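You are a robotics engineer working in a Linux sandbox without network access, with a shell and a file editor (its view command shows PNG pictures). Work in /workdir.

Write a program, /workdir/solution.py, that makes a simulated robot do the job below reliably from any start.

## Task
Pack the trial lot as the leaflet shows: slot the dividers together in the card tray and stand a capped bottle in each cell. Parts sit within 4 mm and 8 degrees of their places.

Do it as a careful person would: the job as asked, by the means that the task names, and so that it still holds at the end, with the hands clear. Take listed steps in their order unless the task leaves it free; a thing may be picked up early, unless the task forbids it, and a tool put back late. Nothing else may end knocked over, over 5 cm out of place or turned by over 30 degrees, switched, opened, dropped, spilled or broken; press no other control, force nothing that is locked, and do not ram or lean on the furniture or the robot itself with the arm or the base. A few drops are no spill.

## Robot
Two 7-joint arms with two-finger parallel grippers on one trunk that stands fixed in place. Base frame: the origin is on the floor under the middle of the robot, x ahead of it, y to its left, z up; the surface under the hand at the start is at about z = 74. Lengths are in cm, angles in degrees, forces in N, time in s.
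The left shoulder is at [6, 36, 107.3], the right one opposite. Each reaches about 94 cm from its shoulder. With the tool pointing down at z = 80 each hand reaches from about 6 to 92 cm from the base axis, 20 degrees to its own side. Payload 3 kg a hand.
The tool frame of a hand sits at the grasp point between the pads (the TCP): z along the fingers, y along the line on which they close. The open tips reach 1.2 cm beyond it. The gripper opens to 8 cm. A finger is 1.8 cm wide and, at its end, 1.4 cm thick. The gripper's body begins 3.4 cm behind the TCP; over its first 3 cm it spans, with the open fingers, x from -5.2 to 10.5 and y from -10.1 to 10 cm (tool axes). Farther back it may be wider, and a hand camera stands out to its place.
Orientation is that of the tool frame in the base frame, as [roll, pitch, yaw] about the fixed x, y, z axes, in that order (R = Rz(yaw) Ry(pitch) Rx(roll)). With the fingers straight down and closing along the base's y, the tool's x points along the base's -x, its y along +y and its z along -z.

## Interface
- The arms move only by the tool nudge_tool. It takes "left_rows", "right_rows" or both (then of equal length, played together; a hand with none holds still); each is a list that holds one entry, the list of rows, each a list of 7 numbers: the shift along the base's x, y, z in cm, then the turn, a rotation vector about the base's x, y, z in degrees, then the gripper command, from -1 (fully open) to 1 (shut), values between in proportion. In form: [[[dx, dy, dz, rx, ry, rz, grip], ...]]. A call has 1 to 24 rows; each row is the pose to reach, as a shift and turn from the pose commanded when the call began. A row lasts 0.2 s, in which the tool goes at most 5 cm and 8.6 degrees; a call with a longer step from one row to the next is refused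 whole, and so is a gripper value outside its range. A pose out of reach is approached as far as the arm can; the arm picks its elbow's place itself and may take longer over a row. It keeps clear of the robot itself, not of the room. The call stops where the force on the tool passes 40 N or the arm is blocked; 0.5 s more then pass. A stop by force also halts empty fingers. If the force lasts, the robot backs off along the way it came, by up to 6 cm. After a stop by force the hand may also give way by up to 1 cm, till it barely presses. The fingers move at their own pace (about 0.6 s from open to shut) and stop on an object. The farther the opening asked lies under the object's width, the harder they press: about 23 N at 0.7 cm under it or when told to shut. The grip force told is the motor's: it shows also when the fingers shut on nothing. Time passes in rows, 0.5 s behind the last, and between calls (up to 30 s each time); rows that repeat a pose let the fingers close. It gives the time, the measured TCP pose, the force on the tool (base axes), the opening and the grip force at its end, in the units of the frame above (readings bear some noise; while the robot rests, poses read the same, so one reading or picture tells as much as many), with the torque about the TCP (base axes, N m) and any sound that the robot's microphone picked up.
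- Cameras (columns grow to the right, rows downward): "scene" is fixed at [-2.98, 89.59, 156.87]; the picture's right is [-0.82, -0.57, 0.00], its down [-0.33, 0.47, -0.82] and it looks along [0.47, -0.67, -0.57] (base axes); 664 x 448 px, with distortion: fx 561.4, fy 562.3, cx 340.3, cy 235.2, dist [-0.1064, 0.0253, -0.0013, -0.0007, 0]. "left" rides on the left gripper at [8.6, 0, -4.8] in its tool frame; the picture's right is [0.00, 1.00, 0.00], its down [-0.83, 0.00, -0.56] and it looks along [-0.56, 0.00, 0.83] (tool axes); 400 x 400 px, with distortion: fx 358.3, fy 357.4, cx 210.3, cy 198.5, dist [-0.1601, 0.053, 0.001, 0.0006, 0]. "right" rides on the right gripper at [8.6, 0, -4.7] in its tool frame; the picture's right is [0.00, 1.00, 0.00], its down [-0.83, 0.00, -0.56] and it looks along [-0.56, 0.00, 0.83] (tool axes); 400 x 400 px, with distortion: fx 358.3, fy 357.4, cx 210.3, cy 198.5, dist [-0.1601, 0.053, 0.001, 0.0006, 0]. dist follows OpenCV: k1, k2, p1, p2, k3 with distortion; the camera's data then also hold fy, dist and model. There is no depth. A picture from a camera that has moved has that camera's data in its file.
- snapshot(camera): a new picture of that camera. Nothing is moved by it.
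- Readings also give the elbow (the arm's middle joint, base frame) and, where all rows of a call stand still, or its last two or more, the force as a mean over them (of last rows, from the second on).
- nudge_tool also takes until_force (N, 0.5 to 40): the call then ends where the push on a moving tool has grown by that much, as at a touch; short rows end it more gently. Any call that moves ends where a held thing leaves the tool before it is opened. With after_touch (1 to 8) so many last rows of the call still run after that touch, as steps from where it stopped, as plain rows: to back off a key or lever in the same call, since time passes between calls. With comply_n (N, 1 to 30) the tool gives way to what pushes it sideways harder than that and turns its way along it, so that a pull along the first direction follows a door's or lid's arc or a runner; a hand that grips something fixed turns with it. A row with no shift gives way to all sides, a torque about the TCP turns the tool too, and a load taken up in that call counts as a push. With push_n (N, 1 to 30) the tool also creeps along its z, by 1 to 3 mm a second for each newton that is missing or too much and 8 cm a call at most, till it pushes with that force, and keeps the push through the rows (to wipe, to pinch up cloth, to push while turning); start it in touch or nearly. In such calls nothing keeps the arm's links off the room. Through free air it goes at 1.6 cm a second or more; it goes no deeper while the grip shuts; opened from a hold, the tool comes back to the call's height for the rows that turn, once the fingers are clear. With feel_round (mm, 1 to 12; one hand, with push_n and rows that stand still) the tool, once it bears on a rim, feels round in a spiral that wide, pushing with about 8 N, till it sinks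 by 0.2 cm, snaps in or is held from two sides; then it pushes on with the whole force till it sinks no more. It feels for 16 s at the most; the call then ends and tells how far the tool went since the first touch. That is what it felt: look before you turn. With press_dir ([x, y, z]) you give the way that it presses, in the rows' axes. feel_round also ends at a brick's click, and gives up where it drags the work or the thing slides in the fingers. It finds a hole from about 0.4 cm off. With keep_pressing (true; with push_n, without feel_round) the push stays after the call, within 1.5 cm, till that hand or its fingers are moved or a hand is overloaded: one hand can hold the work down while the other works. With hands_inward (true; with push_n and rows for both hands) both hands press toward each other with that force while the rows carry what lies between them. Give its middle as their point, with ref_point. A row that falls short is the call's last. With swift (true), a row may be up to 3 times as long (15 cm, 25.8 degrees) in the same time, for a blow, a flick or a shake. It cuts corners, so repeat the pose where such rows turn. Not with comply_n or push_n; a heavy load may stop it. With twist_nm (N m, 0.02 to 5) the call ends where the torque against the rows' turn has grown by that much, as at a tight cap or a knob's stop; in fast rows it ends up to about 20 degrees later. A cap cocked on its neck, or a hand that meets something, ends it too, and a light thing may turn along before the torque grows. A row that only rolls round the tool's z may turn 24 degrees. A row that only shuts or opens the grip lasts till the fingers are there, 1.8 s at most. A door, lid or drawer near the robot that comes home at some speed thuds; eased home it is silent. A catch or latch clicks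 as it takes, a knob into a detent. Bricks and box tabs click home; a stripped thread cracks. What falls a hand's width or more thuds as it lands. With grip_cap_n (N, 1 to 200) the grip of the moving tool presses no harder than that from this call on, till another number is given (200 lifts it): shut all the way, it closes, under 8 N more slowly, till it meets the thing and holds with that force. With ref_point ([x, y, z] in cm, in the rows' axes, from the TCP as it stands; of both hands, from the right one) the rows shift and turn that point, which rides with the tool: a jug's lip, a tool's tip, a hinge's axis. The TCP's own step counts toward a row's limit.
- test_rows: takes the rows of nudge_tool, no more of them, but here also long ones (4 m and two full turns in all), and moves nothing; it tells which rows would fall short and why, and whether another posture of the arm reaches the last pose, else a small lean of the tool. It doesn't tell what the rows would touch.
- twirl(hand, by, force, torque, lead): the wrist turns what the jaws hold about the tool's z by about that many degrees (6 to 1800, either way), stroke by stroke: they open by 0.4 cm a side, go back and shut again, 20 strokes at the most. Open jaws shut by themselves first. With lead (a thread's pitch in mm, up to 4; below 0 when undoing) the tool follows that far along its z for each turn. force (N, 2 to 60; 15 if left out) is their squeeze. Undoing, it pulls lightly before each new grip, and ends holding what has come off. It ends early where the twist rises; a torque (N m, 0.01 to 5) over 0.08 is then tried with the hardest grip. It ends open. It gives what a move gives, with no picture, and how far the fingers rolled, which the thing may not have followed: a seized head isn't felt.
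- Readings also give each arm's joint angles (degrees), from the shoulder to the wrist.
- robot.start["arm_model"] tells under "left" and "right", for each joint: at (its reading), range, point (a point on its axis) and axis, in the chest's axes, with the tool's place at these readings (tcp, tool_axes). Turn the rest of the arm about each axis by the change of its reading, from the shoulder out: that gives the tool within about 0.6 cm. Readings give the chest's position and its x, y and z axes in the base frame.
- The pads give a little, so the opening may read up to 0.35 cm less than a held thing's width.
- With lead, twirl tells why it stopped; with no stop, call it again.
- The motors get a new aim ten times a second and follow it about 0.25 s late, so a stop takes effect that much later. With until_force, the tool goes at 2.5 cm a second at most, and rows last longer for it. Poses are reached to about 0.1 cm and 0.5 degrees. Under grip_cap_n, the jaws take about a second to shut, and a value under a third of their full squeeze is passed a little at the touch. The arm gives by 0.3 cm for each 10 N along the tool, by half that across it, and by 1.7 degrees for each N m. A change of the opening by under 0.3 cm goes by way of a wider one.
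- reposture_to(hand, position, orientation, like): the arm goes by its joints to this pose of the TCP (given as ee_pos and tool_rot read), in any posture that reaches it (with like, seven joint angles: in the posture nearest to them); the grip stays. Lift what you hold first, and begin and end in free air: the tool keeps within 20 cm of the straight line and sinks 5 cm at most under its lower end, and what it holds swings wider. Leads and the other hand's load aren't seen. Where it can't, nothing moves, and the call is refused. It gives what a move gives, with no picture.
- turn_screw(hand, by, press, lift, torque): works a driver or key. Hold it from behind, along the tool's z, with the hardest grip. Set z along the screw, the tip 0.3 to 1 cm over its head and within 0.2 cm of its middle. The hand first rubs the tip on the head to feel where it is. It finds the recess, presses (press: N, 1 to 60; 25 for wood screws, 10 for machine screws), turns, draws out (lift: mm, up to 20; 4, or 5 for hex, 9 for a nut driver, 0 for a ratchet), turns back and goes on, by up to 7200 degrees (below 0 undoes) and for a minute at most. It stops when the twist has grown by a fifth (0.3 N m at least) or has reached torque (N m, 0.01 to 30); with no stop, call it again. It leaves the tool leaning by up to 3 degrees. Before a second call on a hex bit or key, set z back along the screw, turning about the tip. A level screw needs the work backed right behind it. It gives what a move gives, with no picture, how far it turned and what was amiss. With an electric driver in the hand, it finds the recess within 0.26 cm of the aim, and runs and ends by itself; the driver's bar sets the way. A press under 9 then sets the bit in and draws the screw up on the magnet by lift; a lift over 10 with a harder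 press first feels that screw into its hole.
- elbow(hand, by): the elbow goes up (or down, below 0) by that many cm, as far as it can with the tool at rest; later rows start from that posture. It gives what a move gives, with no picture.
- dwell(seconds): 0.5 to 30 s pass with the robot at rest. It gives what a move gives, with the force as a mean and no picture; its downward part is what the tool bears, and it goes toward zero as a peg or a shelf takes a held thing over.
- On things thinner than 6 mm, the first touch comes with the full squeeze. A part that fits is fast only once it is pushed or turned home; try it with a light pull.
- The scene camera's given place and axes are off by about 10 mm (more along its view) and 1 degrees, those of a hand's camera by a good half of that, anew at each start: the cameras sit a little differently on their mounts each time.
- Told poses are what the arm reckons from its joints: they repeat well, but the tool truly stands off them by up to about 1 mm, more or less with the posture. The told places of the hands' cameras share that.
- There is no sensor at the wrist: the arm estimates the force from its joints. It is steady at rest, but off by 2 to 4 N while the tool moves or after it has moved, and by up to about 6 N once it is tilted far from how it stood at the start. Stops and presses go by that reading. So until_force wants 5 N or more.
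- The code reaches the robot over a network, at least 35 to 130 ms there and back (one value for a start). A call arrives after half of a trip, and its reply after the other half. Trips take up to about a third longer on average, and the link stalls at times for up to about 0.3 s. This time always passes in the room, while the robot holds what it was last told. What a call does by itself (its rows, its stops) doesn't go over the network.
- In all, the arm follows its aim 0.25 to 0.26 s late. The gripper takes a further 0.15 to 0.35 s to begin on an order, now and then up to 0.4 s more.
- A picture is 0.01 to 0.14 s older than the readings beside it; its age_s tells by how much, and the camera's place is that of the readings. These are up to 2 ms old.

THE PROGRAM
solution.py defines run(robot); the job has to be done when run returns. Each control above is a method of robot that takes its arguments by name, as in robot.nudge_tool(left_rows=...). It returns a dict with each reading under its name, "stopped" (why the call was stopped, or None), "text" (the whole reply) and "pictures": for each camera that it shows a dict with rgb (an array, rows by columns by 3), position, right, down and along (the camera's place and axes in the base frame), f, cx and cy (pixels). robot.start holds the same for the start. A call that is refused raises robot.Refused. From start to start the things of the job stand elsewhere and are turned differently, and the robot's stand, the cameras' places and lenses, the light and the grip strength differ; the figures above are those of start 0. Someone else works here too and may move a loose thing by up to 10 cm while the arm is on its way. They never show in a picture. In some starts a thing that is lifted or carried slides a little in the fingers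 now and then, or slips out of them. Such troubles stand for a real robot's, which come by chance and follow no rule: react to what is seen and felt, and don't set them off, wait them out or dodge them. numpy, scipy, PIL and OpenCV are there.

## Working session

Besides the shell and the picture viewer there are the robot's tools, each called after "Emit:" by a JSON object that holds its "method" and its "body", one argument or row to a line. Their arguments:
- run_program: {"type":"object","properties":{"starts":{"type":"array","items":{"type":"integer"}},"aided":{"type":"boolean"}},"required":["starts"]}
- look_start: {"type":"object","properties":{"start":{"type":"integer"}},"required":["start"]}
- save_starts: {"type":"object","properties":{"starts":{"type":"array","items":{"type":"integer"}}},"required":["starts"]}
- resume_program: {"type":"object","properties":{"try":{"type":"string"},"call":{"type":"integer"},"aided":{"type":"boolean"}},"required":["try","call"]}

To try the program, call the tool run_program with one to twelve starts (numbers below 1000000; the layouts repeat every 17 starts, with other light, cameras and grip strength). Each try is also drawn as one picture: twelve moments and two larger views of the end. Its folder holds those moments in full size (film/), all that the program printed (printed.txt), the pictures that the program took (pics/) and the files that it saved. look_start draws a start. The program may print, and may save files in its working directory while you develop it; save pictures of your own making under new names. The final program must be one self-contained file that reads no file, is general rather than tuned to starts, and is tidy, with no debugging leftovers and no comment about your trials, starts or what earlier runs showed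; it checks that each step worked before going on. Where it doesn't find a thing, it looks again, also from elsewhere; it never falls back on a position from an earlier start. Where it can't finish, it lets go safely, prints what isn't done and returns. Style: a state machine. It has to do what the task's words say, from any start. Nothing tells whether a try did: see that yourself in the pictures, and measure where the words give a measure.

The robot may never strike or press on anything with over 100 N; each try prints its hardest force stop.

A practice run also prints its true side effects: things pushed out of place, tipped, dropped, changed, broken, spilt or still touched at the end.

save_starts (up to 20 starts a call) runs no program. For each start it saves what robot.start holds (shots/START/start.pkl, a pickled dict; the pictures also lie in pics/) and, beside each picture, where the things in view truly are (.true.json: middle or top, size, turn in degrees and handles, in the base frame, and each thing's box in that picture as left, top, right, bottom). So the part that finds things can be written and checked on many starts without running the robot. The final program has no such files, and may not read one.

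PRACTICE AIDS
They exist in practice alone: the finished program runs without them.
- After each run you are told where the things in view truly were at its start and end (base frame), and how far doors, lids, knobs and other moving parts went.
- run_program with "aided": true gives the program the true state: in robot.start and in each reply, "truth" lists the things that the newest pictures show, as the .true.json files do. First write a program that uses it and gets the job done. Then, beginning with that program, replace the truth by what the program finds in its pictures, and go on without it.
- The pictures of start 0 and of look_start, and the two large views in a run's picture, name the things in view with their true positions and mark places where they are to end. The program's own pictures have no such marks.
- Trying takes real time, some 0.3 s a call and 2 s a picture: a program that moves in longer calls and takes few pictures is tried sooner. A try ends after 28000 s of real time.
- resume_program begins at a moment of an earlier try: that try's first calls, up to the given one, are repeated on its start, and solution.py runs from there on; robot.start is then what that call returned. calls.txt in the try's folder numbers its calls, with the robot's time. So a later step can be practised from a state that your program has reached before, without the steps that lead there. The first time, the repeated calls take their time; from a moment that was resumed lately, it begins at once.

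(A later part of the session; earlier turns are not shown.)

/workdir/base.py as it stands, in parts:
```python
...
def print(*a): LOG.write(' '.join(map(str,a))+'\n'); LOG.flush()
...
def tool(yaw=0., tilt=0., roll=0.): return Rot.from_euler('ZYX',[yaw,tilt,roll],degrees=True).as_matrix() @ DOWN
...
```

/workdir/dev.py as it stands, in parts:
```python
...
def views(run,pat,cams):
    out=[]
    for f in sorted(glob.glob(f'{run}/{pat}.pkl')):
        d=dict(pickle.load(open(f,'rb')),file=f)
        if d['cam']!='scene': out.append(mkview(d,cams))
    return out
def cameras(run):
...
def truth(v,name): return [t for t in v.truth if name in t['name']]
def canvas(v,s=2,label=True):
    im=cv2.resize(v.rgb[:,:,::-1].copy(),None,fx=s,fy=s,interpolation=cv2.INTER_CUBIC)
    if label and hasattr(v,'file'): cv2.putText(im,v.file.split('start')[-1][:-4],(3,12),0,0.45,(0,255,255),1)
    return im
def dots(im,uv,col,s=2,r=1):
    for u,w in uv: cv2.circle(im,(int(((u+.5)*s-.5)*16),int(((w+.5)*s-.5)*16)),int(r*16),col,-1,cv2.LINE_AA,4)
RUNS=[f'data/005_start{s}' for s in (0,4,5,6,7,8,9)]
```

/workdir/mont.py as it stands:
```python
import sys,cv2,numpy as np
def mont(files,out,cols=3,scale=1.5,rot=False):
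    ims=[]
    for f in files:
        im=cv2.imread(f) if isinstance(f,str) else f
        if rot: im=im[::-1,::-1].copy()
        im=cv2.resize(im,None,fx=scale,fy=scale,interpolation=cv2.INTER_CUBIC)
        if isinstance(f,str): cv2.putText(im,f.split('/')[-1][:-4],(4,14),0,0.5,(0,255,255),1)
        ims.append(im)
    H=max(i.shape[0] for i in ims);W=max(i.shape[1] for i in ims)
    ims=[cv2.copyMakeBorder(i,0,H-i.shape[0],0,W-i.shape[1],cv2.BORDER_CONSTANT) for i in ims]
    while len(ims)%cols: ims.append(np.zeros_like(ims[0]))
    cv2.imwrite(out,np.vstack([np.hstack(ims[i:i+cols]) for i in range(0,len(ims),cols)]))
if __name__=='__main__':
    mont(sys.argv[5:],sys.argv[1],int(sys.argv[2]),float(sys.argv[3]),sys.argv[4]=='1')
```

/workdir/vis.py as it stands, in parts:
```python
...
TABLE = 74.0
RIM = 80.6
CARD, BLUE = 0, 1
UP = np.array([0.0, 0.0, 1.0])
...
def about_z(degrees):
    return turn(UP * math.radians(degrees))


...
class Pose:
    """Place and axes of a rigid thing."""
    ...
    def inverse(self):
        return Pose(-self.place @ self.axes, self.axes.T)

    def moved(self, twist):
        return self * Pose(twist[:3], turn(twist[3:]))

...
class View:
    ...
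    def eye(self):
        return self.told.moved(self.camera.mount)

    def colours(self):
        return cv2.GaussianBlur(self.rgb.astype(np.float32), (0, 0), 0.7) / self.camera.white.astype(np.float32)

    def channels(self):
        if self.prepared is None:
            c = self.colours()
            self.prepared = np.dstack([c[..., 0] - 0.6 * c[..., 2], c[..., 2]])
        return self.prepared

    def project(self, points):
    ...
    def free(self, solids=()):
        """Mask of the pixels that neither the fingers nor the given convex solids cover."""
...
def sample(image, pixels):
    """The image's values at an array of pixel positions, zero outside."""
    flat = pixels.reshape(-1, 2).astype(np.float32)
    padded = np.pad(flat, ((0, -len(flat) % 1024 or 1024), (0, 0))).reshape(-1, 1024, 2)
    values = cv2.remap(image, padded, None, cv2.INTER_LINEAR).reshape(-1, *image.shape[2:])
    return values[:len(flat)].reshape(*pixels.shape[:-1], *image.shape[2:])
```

View /workdir/tmp/a.png

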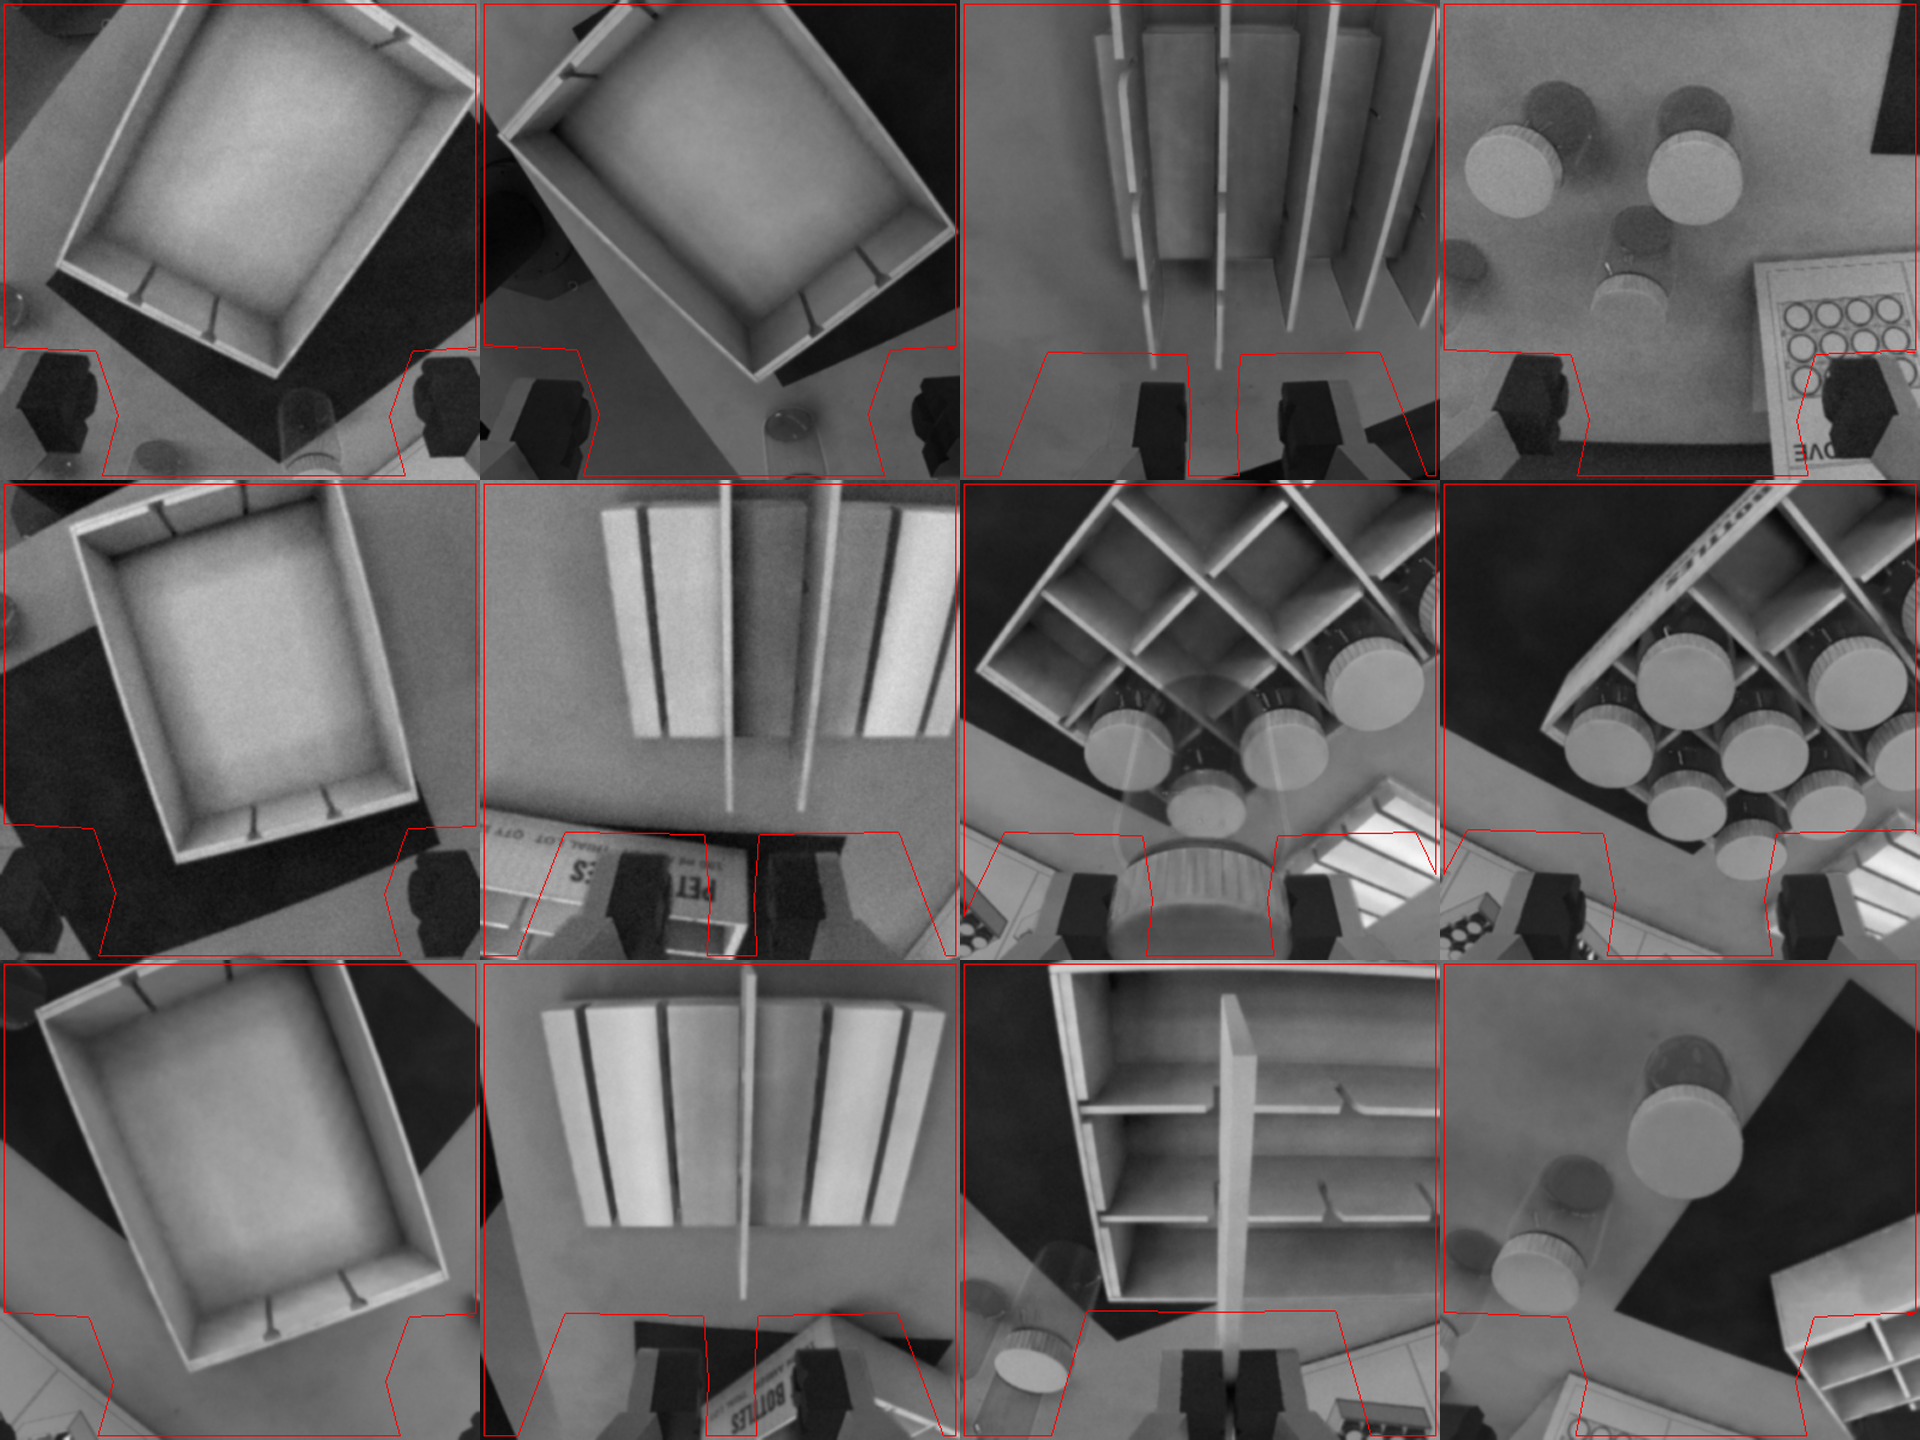

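```bash
cd /workdir && cat >> vis.py <<'EOF'


def strip(start, end, width):
    """Samples (point, direction, outward normal) on both edges of a card's upper face."""
    start, end = np.array(start, float), np.array(end, float)
    length = np.linalg.norm(end - start)
    along = (end - start) / length
    side = np.cross(UP, along)
    line = np.linspace(start, end, max(2, round(length / 0.4)))
    return np.array([[p + s * side * width / 2, along, s * side] for s in (1, -1) for p in line])


def card_edges(samples, solids=()):
    """Outline of a thing made of cards, for fit()."""
    def outline(view, pose):
        points = pose(samples[:, 0])
        pixels = view.project(points)
        along, outward = (view.project(points + 0.05 * samples[:, k] @ pose.axes.T) - pixels for k in (1, 2))
        normals = along[:, ::-1] * (1, -1) / np.maximum(np.linalg.norm(along, axis=1, keepdims=True), 1e-9)
        normals *= np.sign(np.sum(normals * outward, axis=1, keepdims=True))
        seen = sample(view.free(solids), pixels) > 0
        return points[seen], normals[seen], np.full(seen.sum(), CARD)
    return outline


def match_edges(view, points, normals, channel, reach):
    """Seeks, along each normal, the step from bright to dark that is strongest and nearest."""
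    offsets = np.arange(-math.ceil(reach) - 1.5, math.ceil(reach) + 1.6, 0.5)
    pixels = view.project(points)
    across = pixels[:, None] + offsets[:, None] * normals[:, None]
    tangents = (normals[:, ::-1] * (1, -1))[:, None]
    values = np.mean([sample(view.channels(), across + k * tangents) for k in (-1.5, 0, 1.5)], axis=0)
    rows = np.arange(len(points))
    values = values[rows, :, channel]
    step, offsets = values[:, :-4] - values[:, 4:], offsets[3:-3]
    middle = step[:, 1:-1]
    peaks = (middle >= step[:, :-2]) & (middle > step[:, 2:]) & (middle > 0)
    best = np.argmax(peaks * np.minimum(middle, 0.15) * np.exp(-(offsets / reach) ** 2), axis=1)
    before, top, after = (step[rows, best + k] for k in range(3))
    shift = offsets[best] + 0.25 * np.clip((before - after) / np.minimum(before - 2 * top + after, -1e-6), -1, 1)
    weight = peaks[rows, best] * np.clip((top - 0.015) / 0.07, 0, 1)
    slope = np.stack([np.sum((view.project(points + 0.01 * e) - pixels) * normals, axis=1) for e in np.eye(3)], 1) / 0.01
    return shift, weight, slope


def twist_rows(pose, points, slope):
    return np.c_[slope @ pose.axes, np.cross(points - pose.place, slope) @ pose.axes]


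class Fit:
    """A fitted pose, the share and number of its edge samples that the pictures bear out, and its uncertainty."""

    def __init__(self, pose, share=0.0, count=0.0, spread=np.full(6, np.inf)):
        self.pose, self.share, self.count, self.spread = pose, share, count, spread


def fit(views, outline, pose, sigma, reaches=(6, 4, 3, 2, 2), camera=None):
    """Moves a model, by twists of about sigma (cm, degrees) in its own axes, till its edges lie on those of the views.

    With a camera, the error of that camera's mount is fitted as well."""
    sigma = np.r_[sigma, [0.5] * 6 if camera else [0] * 6] * np.tile(np.repeat([1, math.pi / 180], 3), 2)
    total = np.r_[np.zeros(6), camera.mount if camera else np.zeros(6)] / np.maximum(sigma, 1e-9)
    result = Fit(pose)
    for reach in reaches:
        rows, shifts, weights = [], [], []
        for view in views:
            points, normals, channel = outline(view, pose)
            if len(points):
                shift, weight, slope = match_edges(view, points, normals, channel, reach)
                rows.append(np.c_[twist_rows(pose, points, slope), -twist_rows(view.eye, points, slope)] * sigma)
                shifts.append(shift)
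                weights.append(weight)
        if not rows:
            return Fit(pose)
        rows, shifts, weights = np.vstack(rows), np.concatenate(shifts), np.concatenate(weights)
        change = np.zeros(12)
        for scale in np.geomspace(reach, max(0.7, reach / 4), 5):
            trust = weights / (1 + ((shifts - rows @ change) / scale) ** 2) ** 2
            normal = rows.T @ (rows * trust[:, None]) + np.eye(12)
            change = np.linalg.solve(normal, rows.T @ (trust * shifts) - total)
        total += change
        pose = pose.moved((change * sigma)[:6])
        if camera:
            camera.mount = (total * sigma)[6:]
        agreed = weights * (np.abs(shifts - rows @ change) < 1.2)
        result = Fit(pose, agreed.mean(), agreed.sum(), (np.sqrt(np.diag(np.linalg.inv(normal))) * sigma)[:6])
    return result
EOF
cat > t_cal.py <<'EOF'
from dev import *
import time,sys
from vis import *
L,W,t,e=11.05,8.05,0.3,0.7
def tray_samples(L=L,W=W,t=t,e=e):
    s=[strip((-L+1,k*(W-t/2),0),(L-1,k*(W-t/2),0),t) for k in(1,-1)]
    for k in(1,-1):
        for a,b in((-7.4,-3.4),(-1.9,1.9),(3.4,7.4)): s.append(strip((k*(L-e/2),a,0),(k*(L-e/2),b,0),e))
    return np.vstack(s)
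TR=tray_samples()
def calib(run,verbose=False):
    cams=cameras(run); res={}
    for h in cams:
        vs=views(run,f'*calib_{h}',cams)
        tt=[t for v in vs for t in truth(v,'tray')][0]
        p0=Pose([*tt['centre'][:2],80.6],about_z(tt['yaw']))
        t0=time.time()
        f=fit(vs,card_edges(TR),p0,[1,1,0.03,0,0,2],(14,12,10,8,6,4,3,2,2),cams[h]); res[h]=(f,vs)
        if verbose:
            print(run[-7:],h[0],len(vs),'mount',cams[h].mount[:3].round(2),np.degrees(cams[h].mount[3:]).round(2),'tray',(f.pose.place-p0.place).round(2),round((f.pose.yaw-p0.yaw+90)%180-90,2),'share',round(f.share,2),round(time.time()-t0,2))
            print('      ',[ (lambda g:((g.pose.place-f.pose.place)[:2].round(2).tolist(),round(g.pose.yaw-f.pose.yaw,2)))(fit([v],card_edges(TR),f.pose,[1,1,0,0,0,2],(3,2,2))) for v in vs])
    return cams,res
if __name__=='__main__':
    for run in RUNS: calib(run,True)
EOF
python3 t_cal.py
```

```text
_start0 l 5 mount [-0.47  0.   -0.24] [-0.47  0.18  0.61] tray [-0.13 -0.01 -0.05] -0.37 share 0.94 0.07
       [([0.02, -0.01], 0.07), ([-0.01, 0.01], 0.06), ([-0.01, -0.0], -0.04), ([0.0, 0.0], -0.01), ([-0.0, 0.0], -0.1)]
_start0 r 5 mount [ 0.02  0.56 -0.54] [ 0.03 -0.43 -0.53] tray [ 0.02 -0.05 -0.1 ] 0.14 share 0.96 0.07
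       [([0.02, 0.01], 0.0), ([0.0, -0.02], -0.02), ([-0.01, 0.03], 0.02), ([-0.0, -0.0], -0.01), ([-0.01, -0.01], -0.02)]
_start4 l 5 mount [-0.41 -0.3  -0.67] [-0.3   0.47  0.09] tray [-0.02  0.07  0.02] 0.14 share 0.91 0.07
       [([-0.0, 0.0], -0.01), ([0.01, 0.01], 0.03), ([0.0, 0.0], -0.08), ([-0.0, -0.0], 0.04), ([0.01, 0.0], 0.03)]
_start4 r 5 mount [ 0.24 -0.04  2.68] [ 0.16  0.02 -0.99] tray [-0.04  0.08 -0.02] 0.61 share 0.91 0.07
       [([0.01, 0.02], -0.05), ([0.01, -0.0], 0.02), ([-0.0, -0.0], -0.01), ([-0.01, -0.02], 0.01), ([-0.01, -0.01], 0.04)]
_start5 l 5 mount [ 0.32 -0.52 -0.54] [ 0.33 -0.66  0.95] tray [-0.13  0.03 -0.06] 0.0 share 0.86 0.07
       [([0.02, 0.01], 0.06), ([0.0, 0.06], 0.12), ([0.01, -0.0], -0.16), ([-0.01, -0.04], 0.08), ([-0.04, 0.0], -0.16)]
_start5 r 4 mount [-0.2  -0.4  -0.08] [ 0.86  0.09 -0.57] tray [ 0.   -0.04 -0.05] 0.21 share 0.96 0.06
       [([0.0, 0.01], -0.08), ([0.01, -0.01], 0.08), ([0.0, 0.01], -0.02), ([-0.01, -0.02], 0.08)]
_start6 l 5 mount [0.4  0.37 0.04] [ 0.13 -0.49 -0.24] tray [ 0.06 -0.01 -0.01] 0.36 share 0.88 0.08
       [([0.02, -0.0], -0.06), ([-0.0, 0.0], 0.12), ([-0.02, 0.0], -0.05), ([0.06, -0.01], 0.03), ([0.06, -0.01], -0.07)]
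_start6 r 4 mount [ 0.24 -0.3  -0.69] [ 0.12  0.14 -0.08] tray [ 0.07 -0.02 -0.01] 0.05 share 0.86 0.06
       [([-0.02, 0.0], -0.06), ([0.01, -0.01], -0.03), ([0.04, 0.01], -0.01), ([-0.02, 0.0], 0.03)]
_start7 l 5 mount [0.48 0.58 0.27] [-0.04 -0.27  0.16] tray [-0.01 -0.   -0.03] 0.01 share 0.95 0.07
       [([0.01, -0.01], 0.11), ([0.0, -0.0], -0.04), ([0.0, 0.0], 0.01), ([0.0, 0.0], 0.04), ([-0.01, 0.0], -0.01)]
_start7 r 4 mount [0.02 0.08 0.67] [ 0.04  0.03 -0.15] tray [ 0.04 -0.09  0.  ] 0.4 share 0.94 0.06
       [([-0.0, 0.03], -0.03), ([-0.01, -0.01], 0.08), ([0.02, -0.01], -0.12), ([0.0, 0.01], 0.06)]
_start8 l 5 mount [-0.12  0.29  0.43] [0.21 0.14 0.13] tray [-0.01 -0.07 -0.05] 0.01 share 0.98 0.07
       [([0.01, -0.01], -0.0), ([-0.0, 0.01], 0.04), ([-0.01, -0.0], -0.02), ([0.01, 0.0], -0.01), ([-0.0, -0.0], 0.03)]
_start8 r 4 mount [-0.31  0.13  0.07] [ 0.19 -0.5  -0.35] tray [ 0.06 -0.06 -0.02] -0.02 share 0.98 0.06
       [([-0.0, -0.0], -0.04), ([0.0, -0.0], 0.05), ([0.0, 0.01], -0.08), ([-0.01, -0.02], 0.08)]
_start9 l 5 mount [-0.27 -0.12  1.33] [ 0.11 -0.26  0.28] tray [ 0.09 -0.01 -0.04] -0.02 share 0.98 0.07
       [([-0.0, 0.0], 0.09), ([0.01, 0.01], 0.06), ([0.01, -0.0], -0.03), ([-0.01, -0.01], -0.09), ([-0.02, 0.03], 0.02)]
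_start9 r 4 mount [ 0.12  0.21 -1.4 ] [-0.35  0.74 -1.35] tray [-0.02  0.05 -0.02] 1.59 share 0.97 0.06
       [([0.03, 0.02], -0.31), ([-0.0, 0.0], 0.03), ([-0.01, -0.03], 0.16), ([-0.01, 0.0], -0.06)]
```

```bash
cd /workdir && cat > t_cal2.py <<'EOF'
from t_cal import *
nom=Pose([8.6,0,-4.75],Rot.from_matrix(np.array([[0,1,0],[-.829,0,-.559],[-.559,0,.829]]).T).as_matrix())
ims=[]
for run in RUNS:
    cams,res=calib(run)
    for h in cams:
        v=res[h][1][0]
        a=nom.inverse()*v.tool.inverse()*v.told; b=nom.inverse()*v.tool.inverse()*v.eye
        f=lambda a:(a.place.round(2).tolist(),Rot.from_matrix(a.axes).as_rotvec(degrees=True).round(2).tolist())
        print(run[-7:],h[0],'told',*f(a),'  fitted',*f(b),v.focal,v.centre,v.dist, v.opening)
        ims.append(canvas(v,1)[270:])
mont(ims,'tmp/a.png',2,2)
EOF
python3 t_cal2.py
```

```text
_start0 l told [-0.05, 0.01, 0.08] [-0.21, -0.0, -0.09]   fitted [-0.52, 0.01, -0.16] [-0.68, 0.18, 0.52] [358.3 357.4] [210.3 198.5] [-0.1601  0.053   0.001   0.0006  0.    ] 8.0
_start0 r told [-0.05, -0.0, 0.15] [-0.18, -0.06, -0.05]   fitted [-0.04, 0.56, -0.39] [-0.15, -0.49, -0.58] [358.3 357.4] [210.3 198.5] [-0.1601  0.053   0.001   0.0006  0.    ] 8.0
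_start4 l told [0.04, -0.03, 0.13] [-0.15, 0.13, -0.06]   fitted [-0.37, -0.33, -0.54] [-0.45, 0.6, 0.03] [358.3 357.4] [210.3 198.5] [-0.1601  0.053   0.001   0.0006  0.    ] 8.01
_start4 r told [0.09, -0.09, 0.2] [-0.26, 0.01, -0.04]   fitted [0.34, -0.12, 2.88] [-0.1, 0.02, -1.03] [358.3 357.4] [210.3 198.5] [-0.1601  0.053   0.001   0.0006  0.    ] 8.01
_start5 l told [-0.07, 0.01, 0.09] [-0.16, 0.05, -0.13]   fitted [0.24, -0.52, -0.45] [0.18, -0.61, 0.82] [358.3 357.4] [210.3 198.5] [-0.1601  0.053   0.001   0.0006  0.    ] 7.99
_start5 r told [0.01, -0.06, 0.13] [-0.25, -0.03, -0.02]   fitted [-0.19, -0.46, 0.05] [0.61, 0.06, -0.6] [358.3 357.4] [210.3 198.5] [-0.1601  0.053   0.001   0.0006  0.    ] 7.99
_start6 l told [0.02, 0.06, 0.05] [-0.22, 0.12, -0.17]   fitted [0.42, 0.43, 0.09] [-0.1, -0.36, -0.41] [358.3 357.4] [210.3 198.5] [-0.1601  0.053   0.001   0.0006  0.    ] 7.99
_start6 r told [-0.01, -0.01, 0.1] [-0.3, -0.04, -0.03]   fitted [0.24, -0.31, -0.59] [-0.18, 0.09, -0.12] [358.3 357.4] [210.3 198.5] [-0.1601  0.053   0.001   0.0006  0.    ] 7.99
_start7 l told [-0.03, -0.03, 0.1] [-0.27, 0.11, 0.05]   fitted [0.45, 0.54, 0.36] [-0.31, -0.16, 0.21] [358.3 357.4] [210.3 198.5] [-0.1601  0.053   0.001   0.0006  0.    ] 7.99
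_start7 r told [0.08, -0.05, 0.1] [-0.2, -0.11, 0.0]   fitted [0.1, 0.03, 0.77] [-0.16, -0.08, -0.14] [358.3 357.4] [210.3 198.5] [-0.1601  0.053   0.001   0.0006  0.    ] 7.99
_start8 l told [-0.03, 0.0, 0.04] [-0.31, -0.02, -0.03]   fitted [-0.15, 0.3, 0.47] [-0.09, 0.12, 0.1] [358.3 357.4] [210.3 198.5] [-0.1601  0.053   0.001   0.0006  0.    ] 8.0
_start8 r told [-0.03, -0.06, 0.13] [-0.26, -0.0, 0.03]   fitted [-0.34, 0.07, 0.2] [-0.07, -0.5, -0.31] [358.3 357.4] [210.3 198.5] [-0.1601  0.053   0.001   0.0006  0.    ] 8.0
_start9 l told [0.02, 0.02, 0.02] [-0.19, 0.05, 0.01]   fitted [-0.25, -0.09, 1.35] [-0.07, -0.2, 0.29] [358.3 357.4] [210.3 198.5] [-0.1601  0.053   0.001   0.0006  0.    ] 8.0
_start9 r told [-0.03, 0.01, 0.18] [-0.32, -0.03, -0.0]   fitted [0.09, 0.21, -1.22] [-0.67, 0.7, -1.35] [358.3 357.4] [210.3 198.5] [-0.1601  0.053   0.001   0.0006  0.    ] 8.0
```

View /workdir/tmp/a.png

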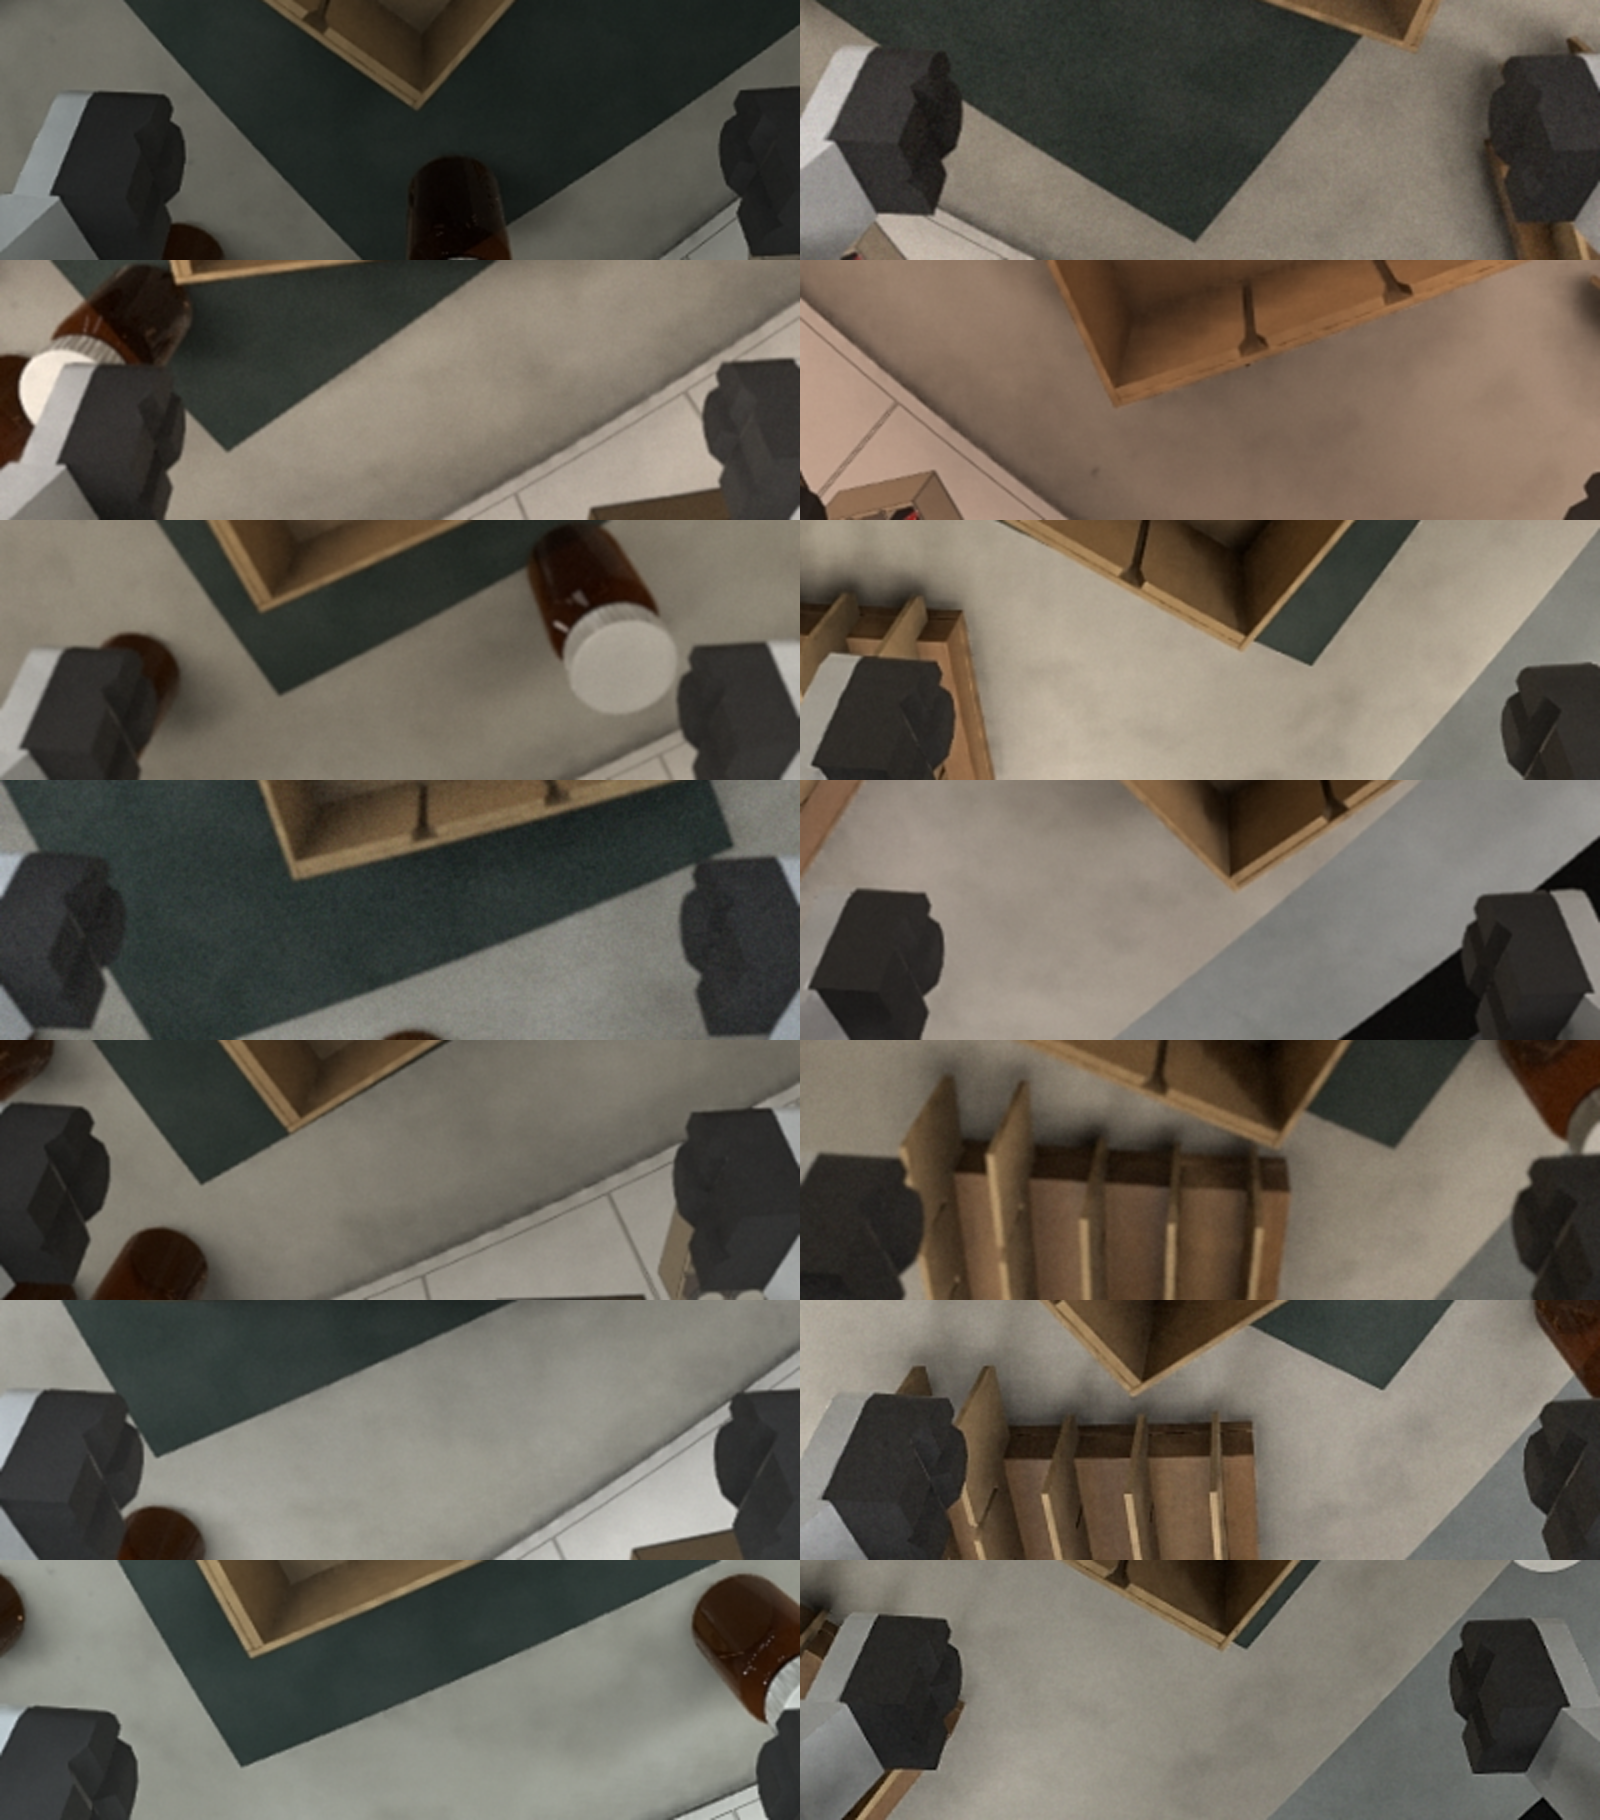

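```bash
cd /workdir && cat > t_cal.py <<'EOF'
from dev import *
import time,sys
from vis import *
L,W,t,e=11.05,8.05,0.3,0.7
def tray_samples(L=L,W=W,t=t,e=e):
    s=[strip((-L+1,k*(W-t/2),0),(L-1,k*(W-t/2),0),t) for k in(1,-1)]
    for k in(1,-1):
        for a,b in((-7.4,-3.4),(-1.9,1.9),(3.4,7.4)): s.append(strip((k*(L-e/2),a,0),(k*(L-e/2),b,0),e))
    return np.vstack(s)
TR=tray_samples()
def calib(run,verbose=False,TR=TR,z=0.03):
    cams=cameras(run); res={}
    for h in cams:
        vs=views(run,f'*calib_{h}',cams)
        tt=[t for v in vs for t in truth(v,'tray')][0]
        p0=Pose([*tt['centre'][:2],80.6],about_z(tt['yaw']))
        t0=time.time()
        f=fit(vs,card_edges(TR),p0,[1,1,z,0,0,2],(14,12,10,8,6,4,3),cams[h])
        vs+=[v for v in views(run,f'*survey_{h}',cams) if len(card_edges(TR)(v,f.pose)[0])>60]
        f=fit(vs,card_edges(TR),Pose([*f.pose.place[:2],80.6],f.pose.axes),[1,1,z,0,0,2],(6,4,3,2,2),cams[h]); res[h]=(f,vs)
        if verbose:
            print(run[-7:],h[0],len(vs),'mount',cams[h].mount[:3].round(2),np.degrees(cams[h].mount[3:]).round(2),'tray',(f.pose.place-p0.place).round(2),round((f.pose.yaw-p0.yaw+90)%180-90,2),'share',round(f.share,2),round(time.time()-t0,2))
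            if verbose>1: print('      ',[ (lambda g:((g.pose.place-f.pose.place)[:2].round(2).tolist(),round(g.pose.yaw-f.pose.yaw,2)))(fit([v],card_edges(TR),f.pose,[1,1,0,0,0,2],(3,2,2))) for v in vs])
    return cams,res
if __name__=='__main__':
    for run in RUNS: calib(run,1)
    ims=[]
    for run in RUNS:
        cams,res=calib(run)
        for h in cams:
            f,vs=res[h]
            g=np.stack(np.meshgrid(np.arange(-12,12.001,.02),np.arange(-9,9.001,.02),[0]),-1)[:,:,0]
            for v in vs[:5]:
                uv=v.project(f.pose(g)); ims.append((sample(v.colours(),uv),sample(v.free(),uv)))
    a=sum(i*m[...,None] for i,m in ims)/sum(m.astype(float) for i,m in ims)[...,None].clip(1)
    a=(a+a[::-1,::-1])/2
    im=np.clip(a[...,::-1]*200,0,255).astype(np.uint8)
    np.save('tmp/traymean.npy',a)
    for x in(-11.05,-10.35,10.35,11.05): cv2.line(im,(round((x+12)/.02),400),(round((x+12)/.02),440),(0,0,255))
    for y in(-8.05,-7.75,7.75,8.05,2.62,-2.62): cv2.line(im,(580,round((y+9)/.02)),(620,round((y+9)/.02)),(0,0,255))
    cv2.imwrite('tmp/a.png',im)
    k=a[...,0]-.6*a[...,2]
    p=k[400:500].mean(0); d=np.gradient(p); print('x',[(round(i*.02-12,2),round(d[i]*50,2)) for i in range(10,120) if abs(d[i])>abs(d[i-1]) and abs(d[i])>abs(d[i+1]) and abs(d[i])>.001])
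    p=k[:,300:900].mean(1); d=np.gradient(p); print('y',[(round(i*.02-9,2),round(d[i]*50,2)) for i in range(10,120) if abs(d[i])>abs(d[i-1]) and abs(d[i])>abs(d[i+1]) and abs(d[i])>.001])
    p=k[:,68:78].mean(1); d=np.gradient(p); print('g',[(round(i*.02-9,2),round(d[i]*50,2)) for i in range(200,700) if abs(d[i])>abs(d[i-1]) and abs(d[i])>abs(d[i+1]) and abs(d[i])>.003])
EOF
python3 t_cal.py
```

```text
_start0 l 7 mount [-0.55 -0.06 -0.22] [-0.61  0.4   0.25] tray [-0.13 -0.01 -0.07] 0.03 share 0.92 0.13
_start0 r 7 mount [-0.05  0.53 -0.53] [-0.03 -0.32 -0.37] tray [ 0.02 -0.06 -0.11] 0.01 share 0.91 0.12
_start4 l 7 mount [-0.45 -0.29 -0.67] [-0.27  0.54  0.19] tray [-0.03  0.07  0.02] 0.07 share 0.88 0.12
_start4 r 7 mount [ 0.35 -0.1   2.73] [ 0.05 -0.31 -0.53] tray [-0.04  0.08 -0.07] 0.1 share 0.9 0.11
_start5 l 7 mount [ 0.26 -0.52 -0.53] [ 0.35 -0.53  0.9 ] tray [-0.13  0.03 -0.07] 0.08 share 0.84 0.13
_start5 r 6 mount [-0.17 -0.39 -0.07] [ 0.88  0.04 -0.63] tray [ 0.   -0.04 -0.06] 0.25 share 0.94 0.1
_start6 l 9 mount [0.38 0.38 0.06] [ 0.15 -0.52  0.17] tray [ 0.06 -0.01 -0.02] -0.06 share 0.87 0.14
_start6 r 4 mount [ 0.25 -0.3  -0.69] [ 0.12  0.14 -0.08] tray [ 0.07 -0.02 -0.01] 0.05 share 0.86 0.09
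_start7 l 7 mount [0.48 0.53 0.28] [-0.14 -0.22 -0.02] tray [-0.01 -0.   -0.05] 0.19 share 0.93 0.13
_start7 r 6 mount [0.09 0.08 0.68] [ 0.04 -0.14 -0.05] tray [ 0.04 -0.09 -0.01] 0.26 share 0.88 0.09
_start8 l 8 mount [-0.12  0.21  0.45] [0.04 0.14 0.06] tray [-0.01 -0.07 -0.08] 0.07 share 0.94 0.13
_start8 r 6 mount [-0.31  0.11  0.07] [ 0.14 -0.5  -0.32] tray [ 0.05 -0.06 -0.03] -0.06 share 0.97 0.1
_start9 l 9 mount [-0.36 -0.13  1.34] [ 0.1  -0.05  0.13] tray [ 0.09 -0.01 -0.05] 0.18 share 0.96 0.14
_start9 r 6 mount [ 0.32  0.16 -1.39] [-0.45  0.11 -0.24] tray [-0.03  0.06 -0.03] 0.41 share 0.92 0.1
x [(-11.08, np.float64(1.55)), (-10.84, np.float64(-0.15)), (-10.7, np.float64(0.26)), (-10.34, np.float64(-0.81))]
y [(-8.6, np.float64(-0.06)), (-8.04, np.float64(1.9)), (-7.74, np.float64(-0.86)), (-7.4, np.float64(-0.05)), (-7.02, np.float64(-0.07))]
g [(-3.12, np.float64(-1.28)), (-2.14, np.float64(1.29)), (2.14, np.float64(-1.31)), (3.12, np.float64(1.23))]
```

View /workdir/tmp/a.png

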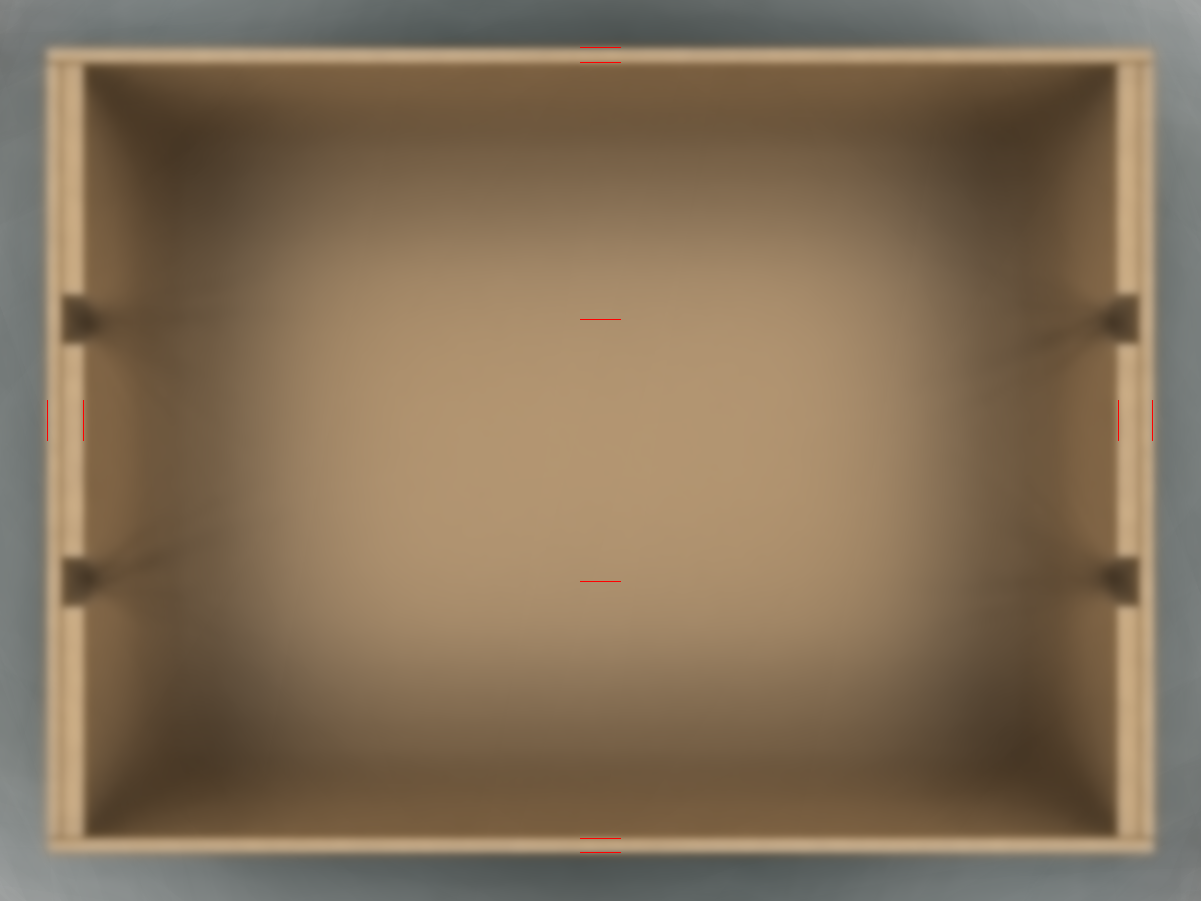

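```bash
cd /workdir && sed -i 's/^RIM = 80.6/RIM = 80.55/' vis.py && sed -i 's/,80\.6\]/,RIM]/g' t_cal.py && ls data/007_start20 && cat > t_bot.py <<'EOF'
from t_cal import *
# side-on rectification: plane through the axis, facing the camera
acc=0;n=0;ims=[]
for run in RUNS:
    cams,res=calib(run)
    for v in views(run,'*_b*_far*',cams)+views(run,'*_b*_near*',cams)+views(run,'*calib*',cams)+views(run,'*survey*',cams):
        for t in truth(v,'bottle'):
            if t['tilt']>0 or abs(t['centre'][2]-78.4)>.01: continue
            c=np.array(t['centre']); d=c-v.eye.place; el=np.degrees(np.arctan2(-d[2],np.hypot(*d[:2])))
            uv=v.project(np.array([c+[0,0,4.4],c-[0,0,4.4]]))
            if el<42 and (sample(v.free(),uv)>0).all(): ims.append((el,np.linalg.norm(d),v,c))
ims.sort(key=lambda x:x[0]+x[1]); out=[]
for el,dist,v,c in ims[:12]:
    im=canvas(v,5,False); a=np.linspace(0,2*np.pi,40)
    for r,z in((2.35,0.4),(2.35,5.8),(2.0,7.4),(2.0,8.8)): dots(im,v.project(c+np.c_[r*np.cos(a),r*np.sin(a),0*a+z-4.4]),(0,255,0),5,.8)
    u,w=(v.project(c)*5).astype(int); im=cv2.copyMakeBorder(im,300,300,300,300,0); out.append(im[w+20:w+560,u+60:u+540]); print(round(el),round(dist))
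mont(out,'tmp/a.png',4,1)
EOF
python3 t_bot.py
```

```text
001_tray_left.pkl
002_flat_left.pkl
003_lay_scene.pkl
004_lay_scene.pkl
005_lying_right.pkl
006_lying_right.pkl
calls.txt
film
film.png
log.txt
pics
printed.txt
solution.py
38 21
39 20
32 34
34 32
33 36
30 40
35 35
37 34
35 37
32 39
33 39
36 36
```

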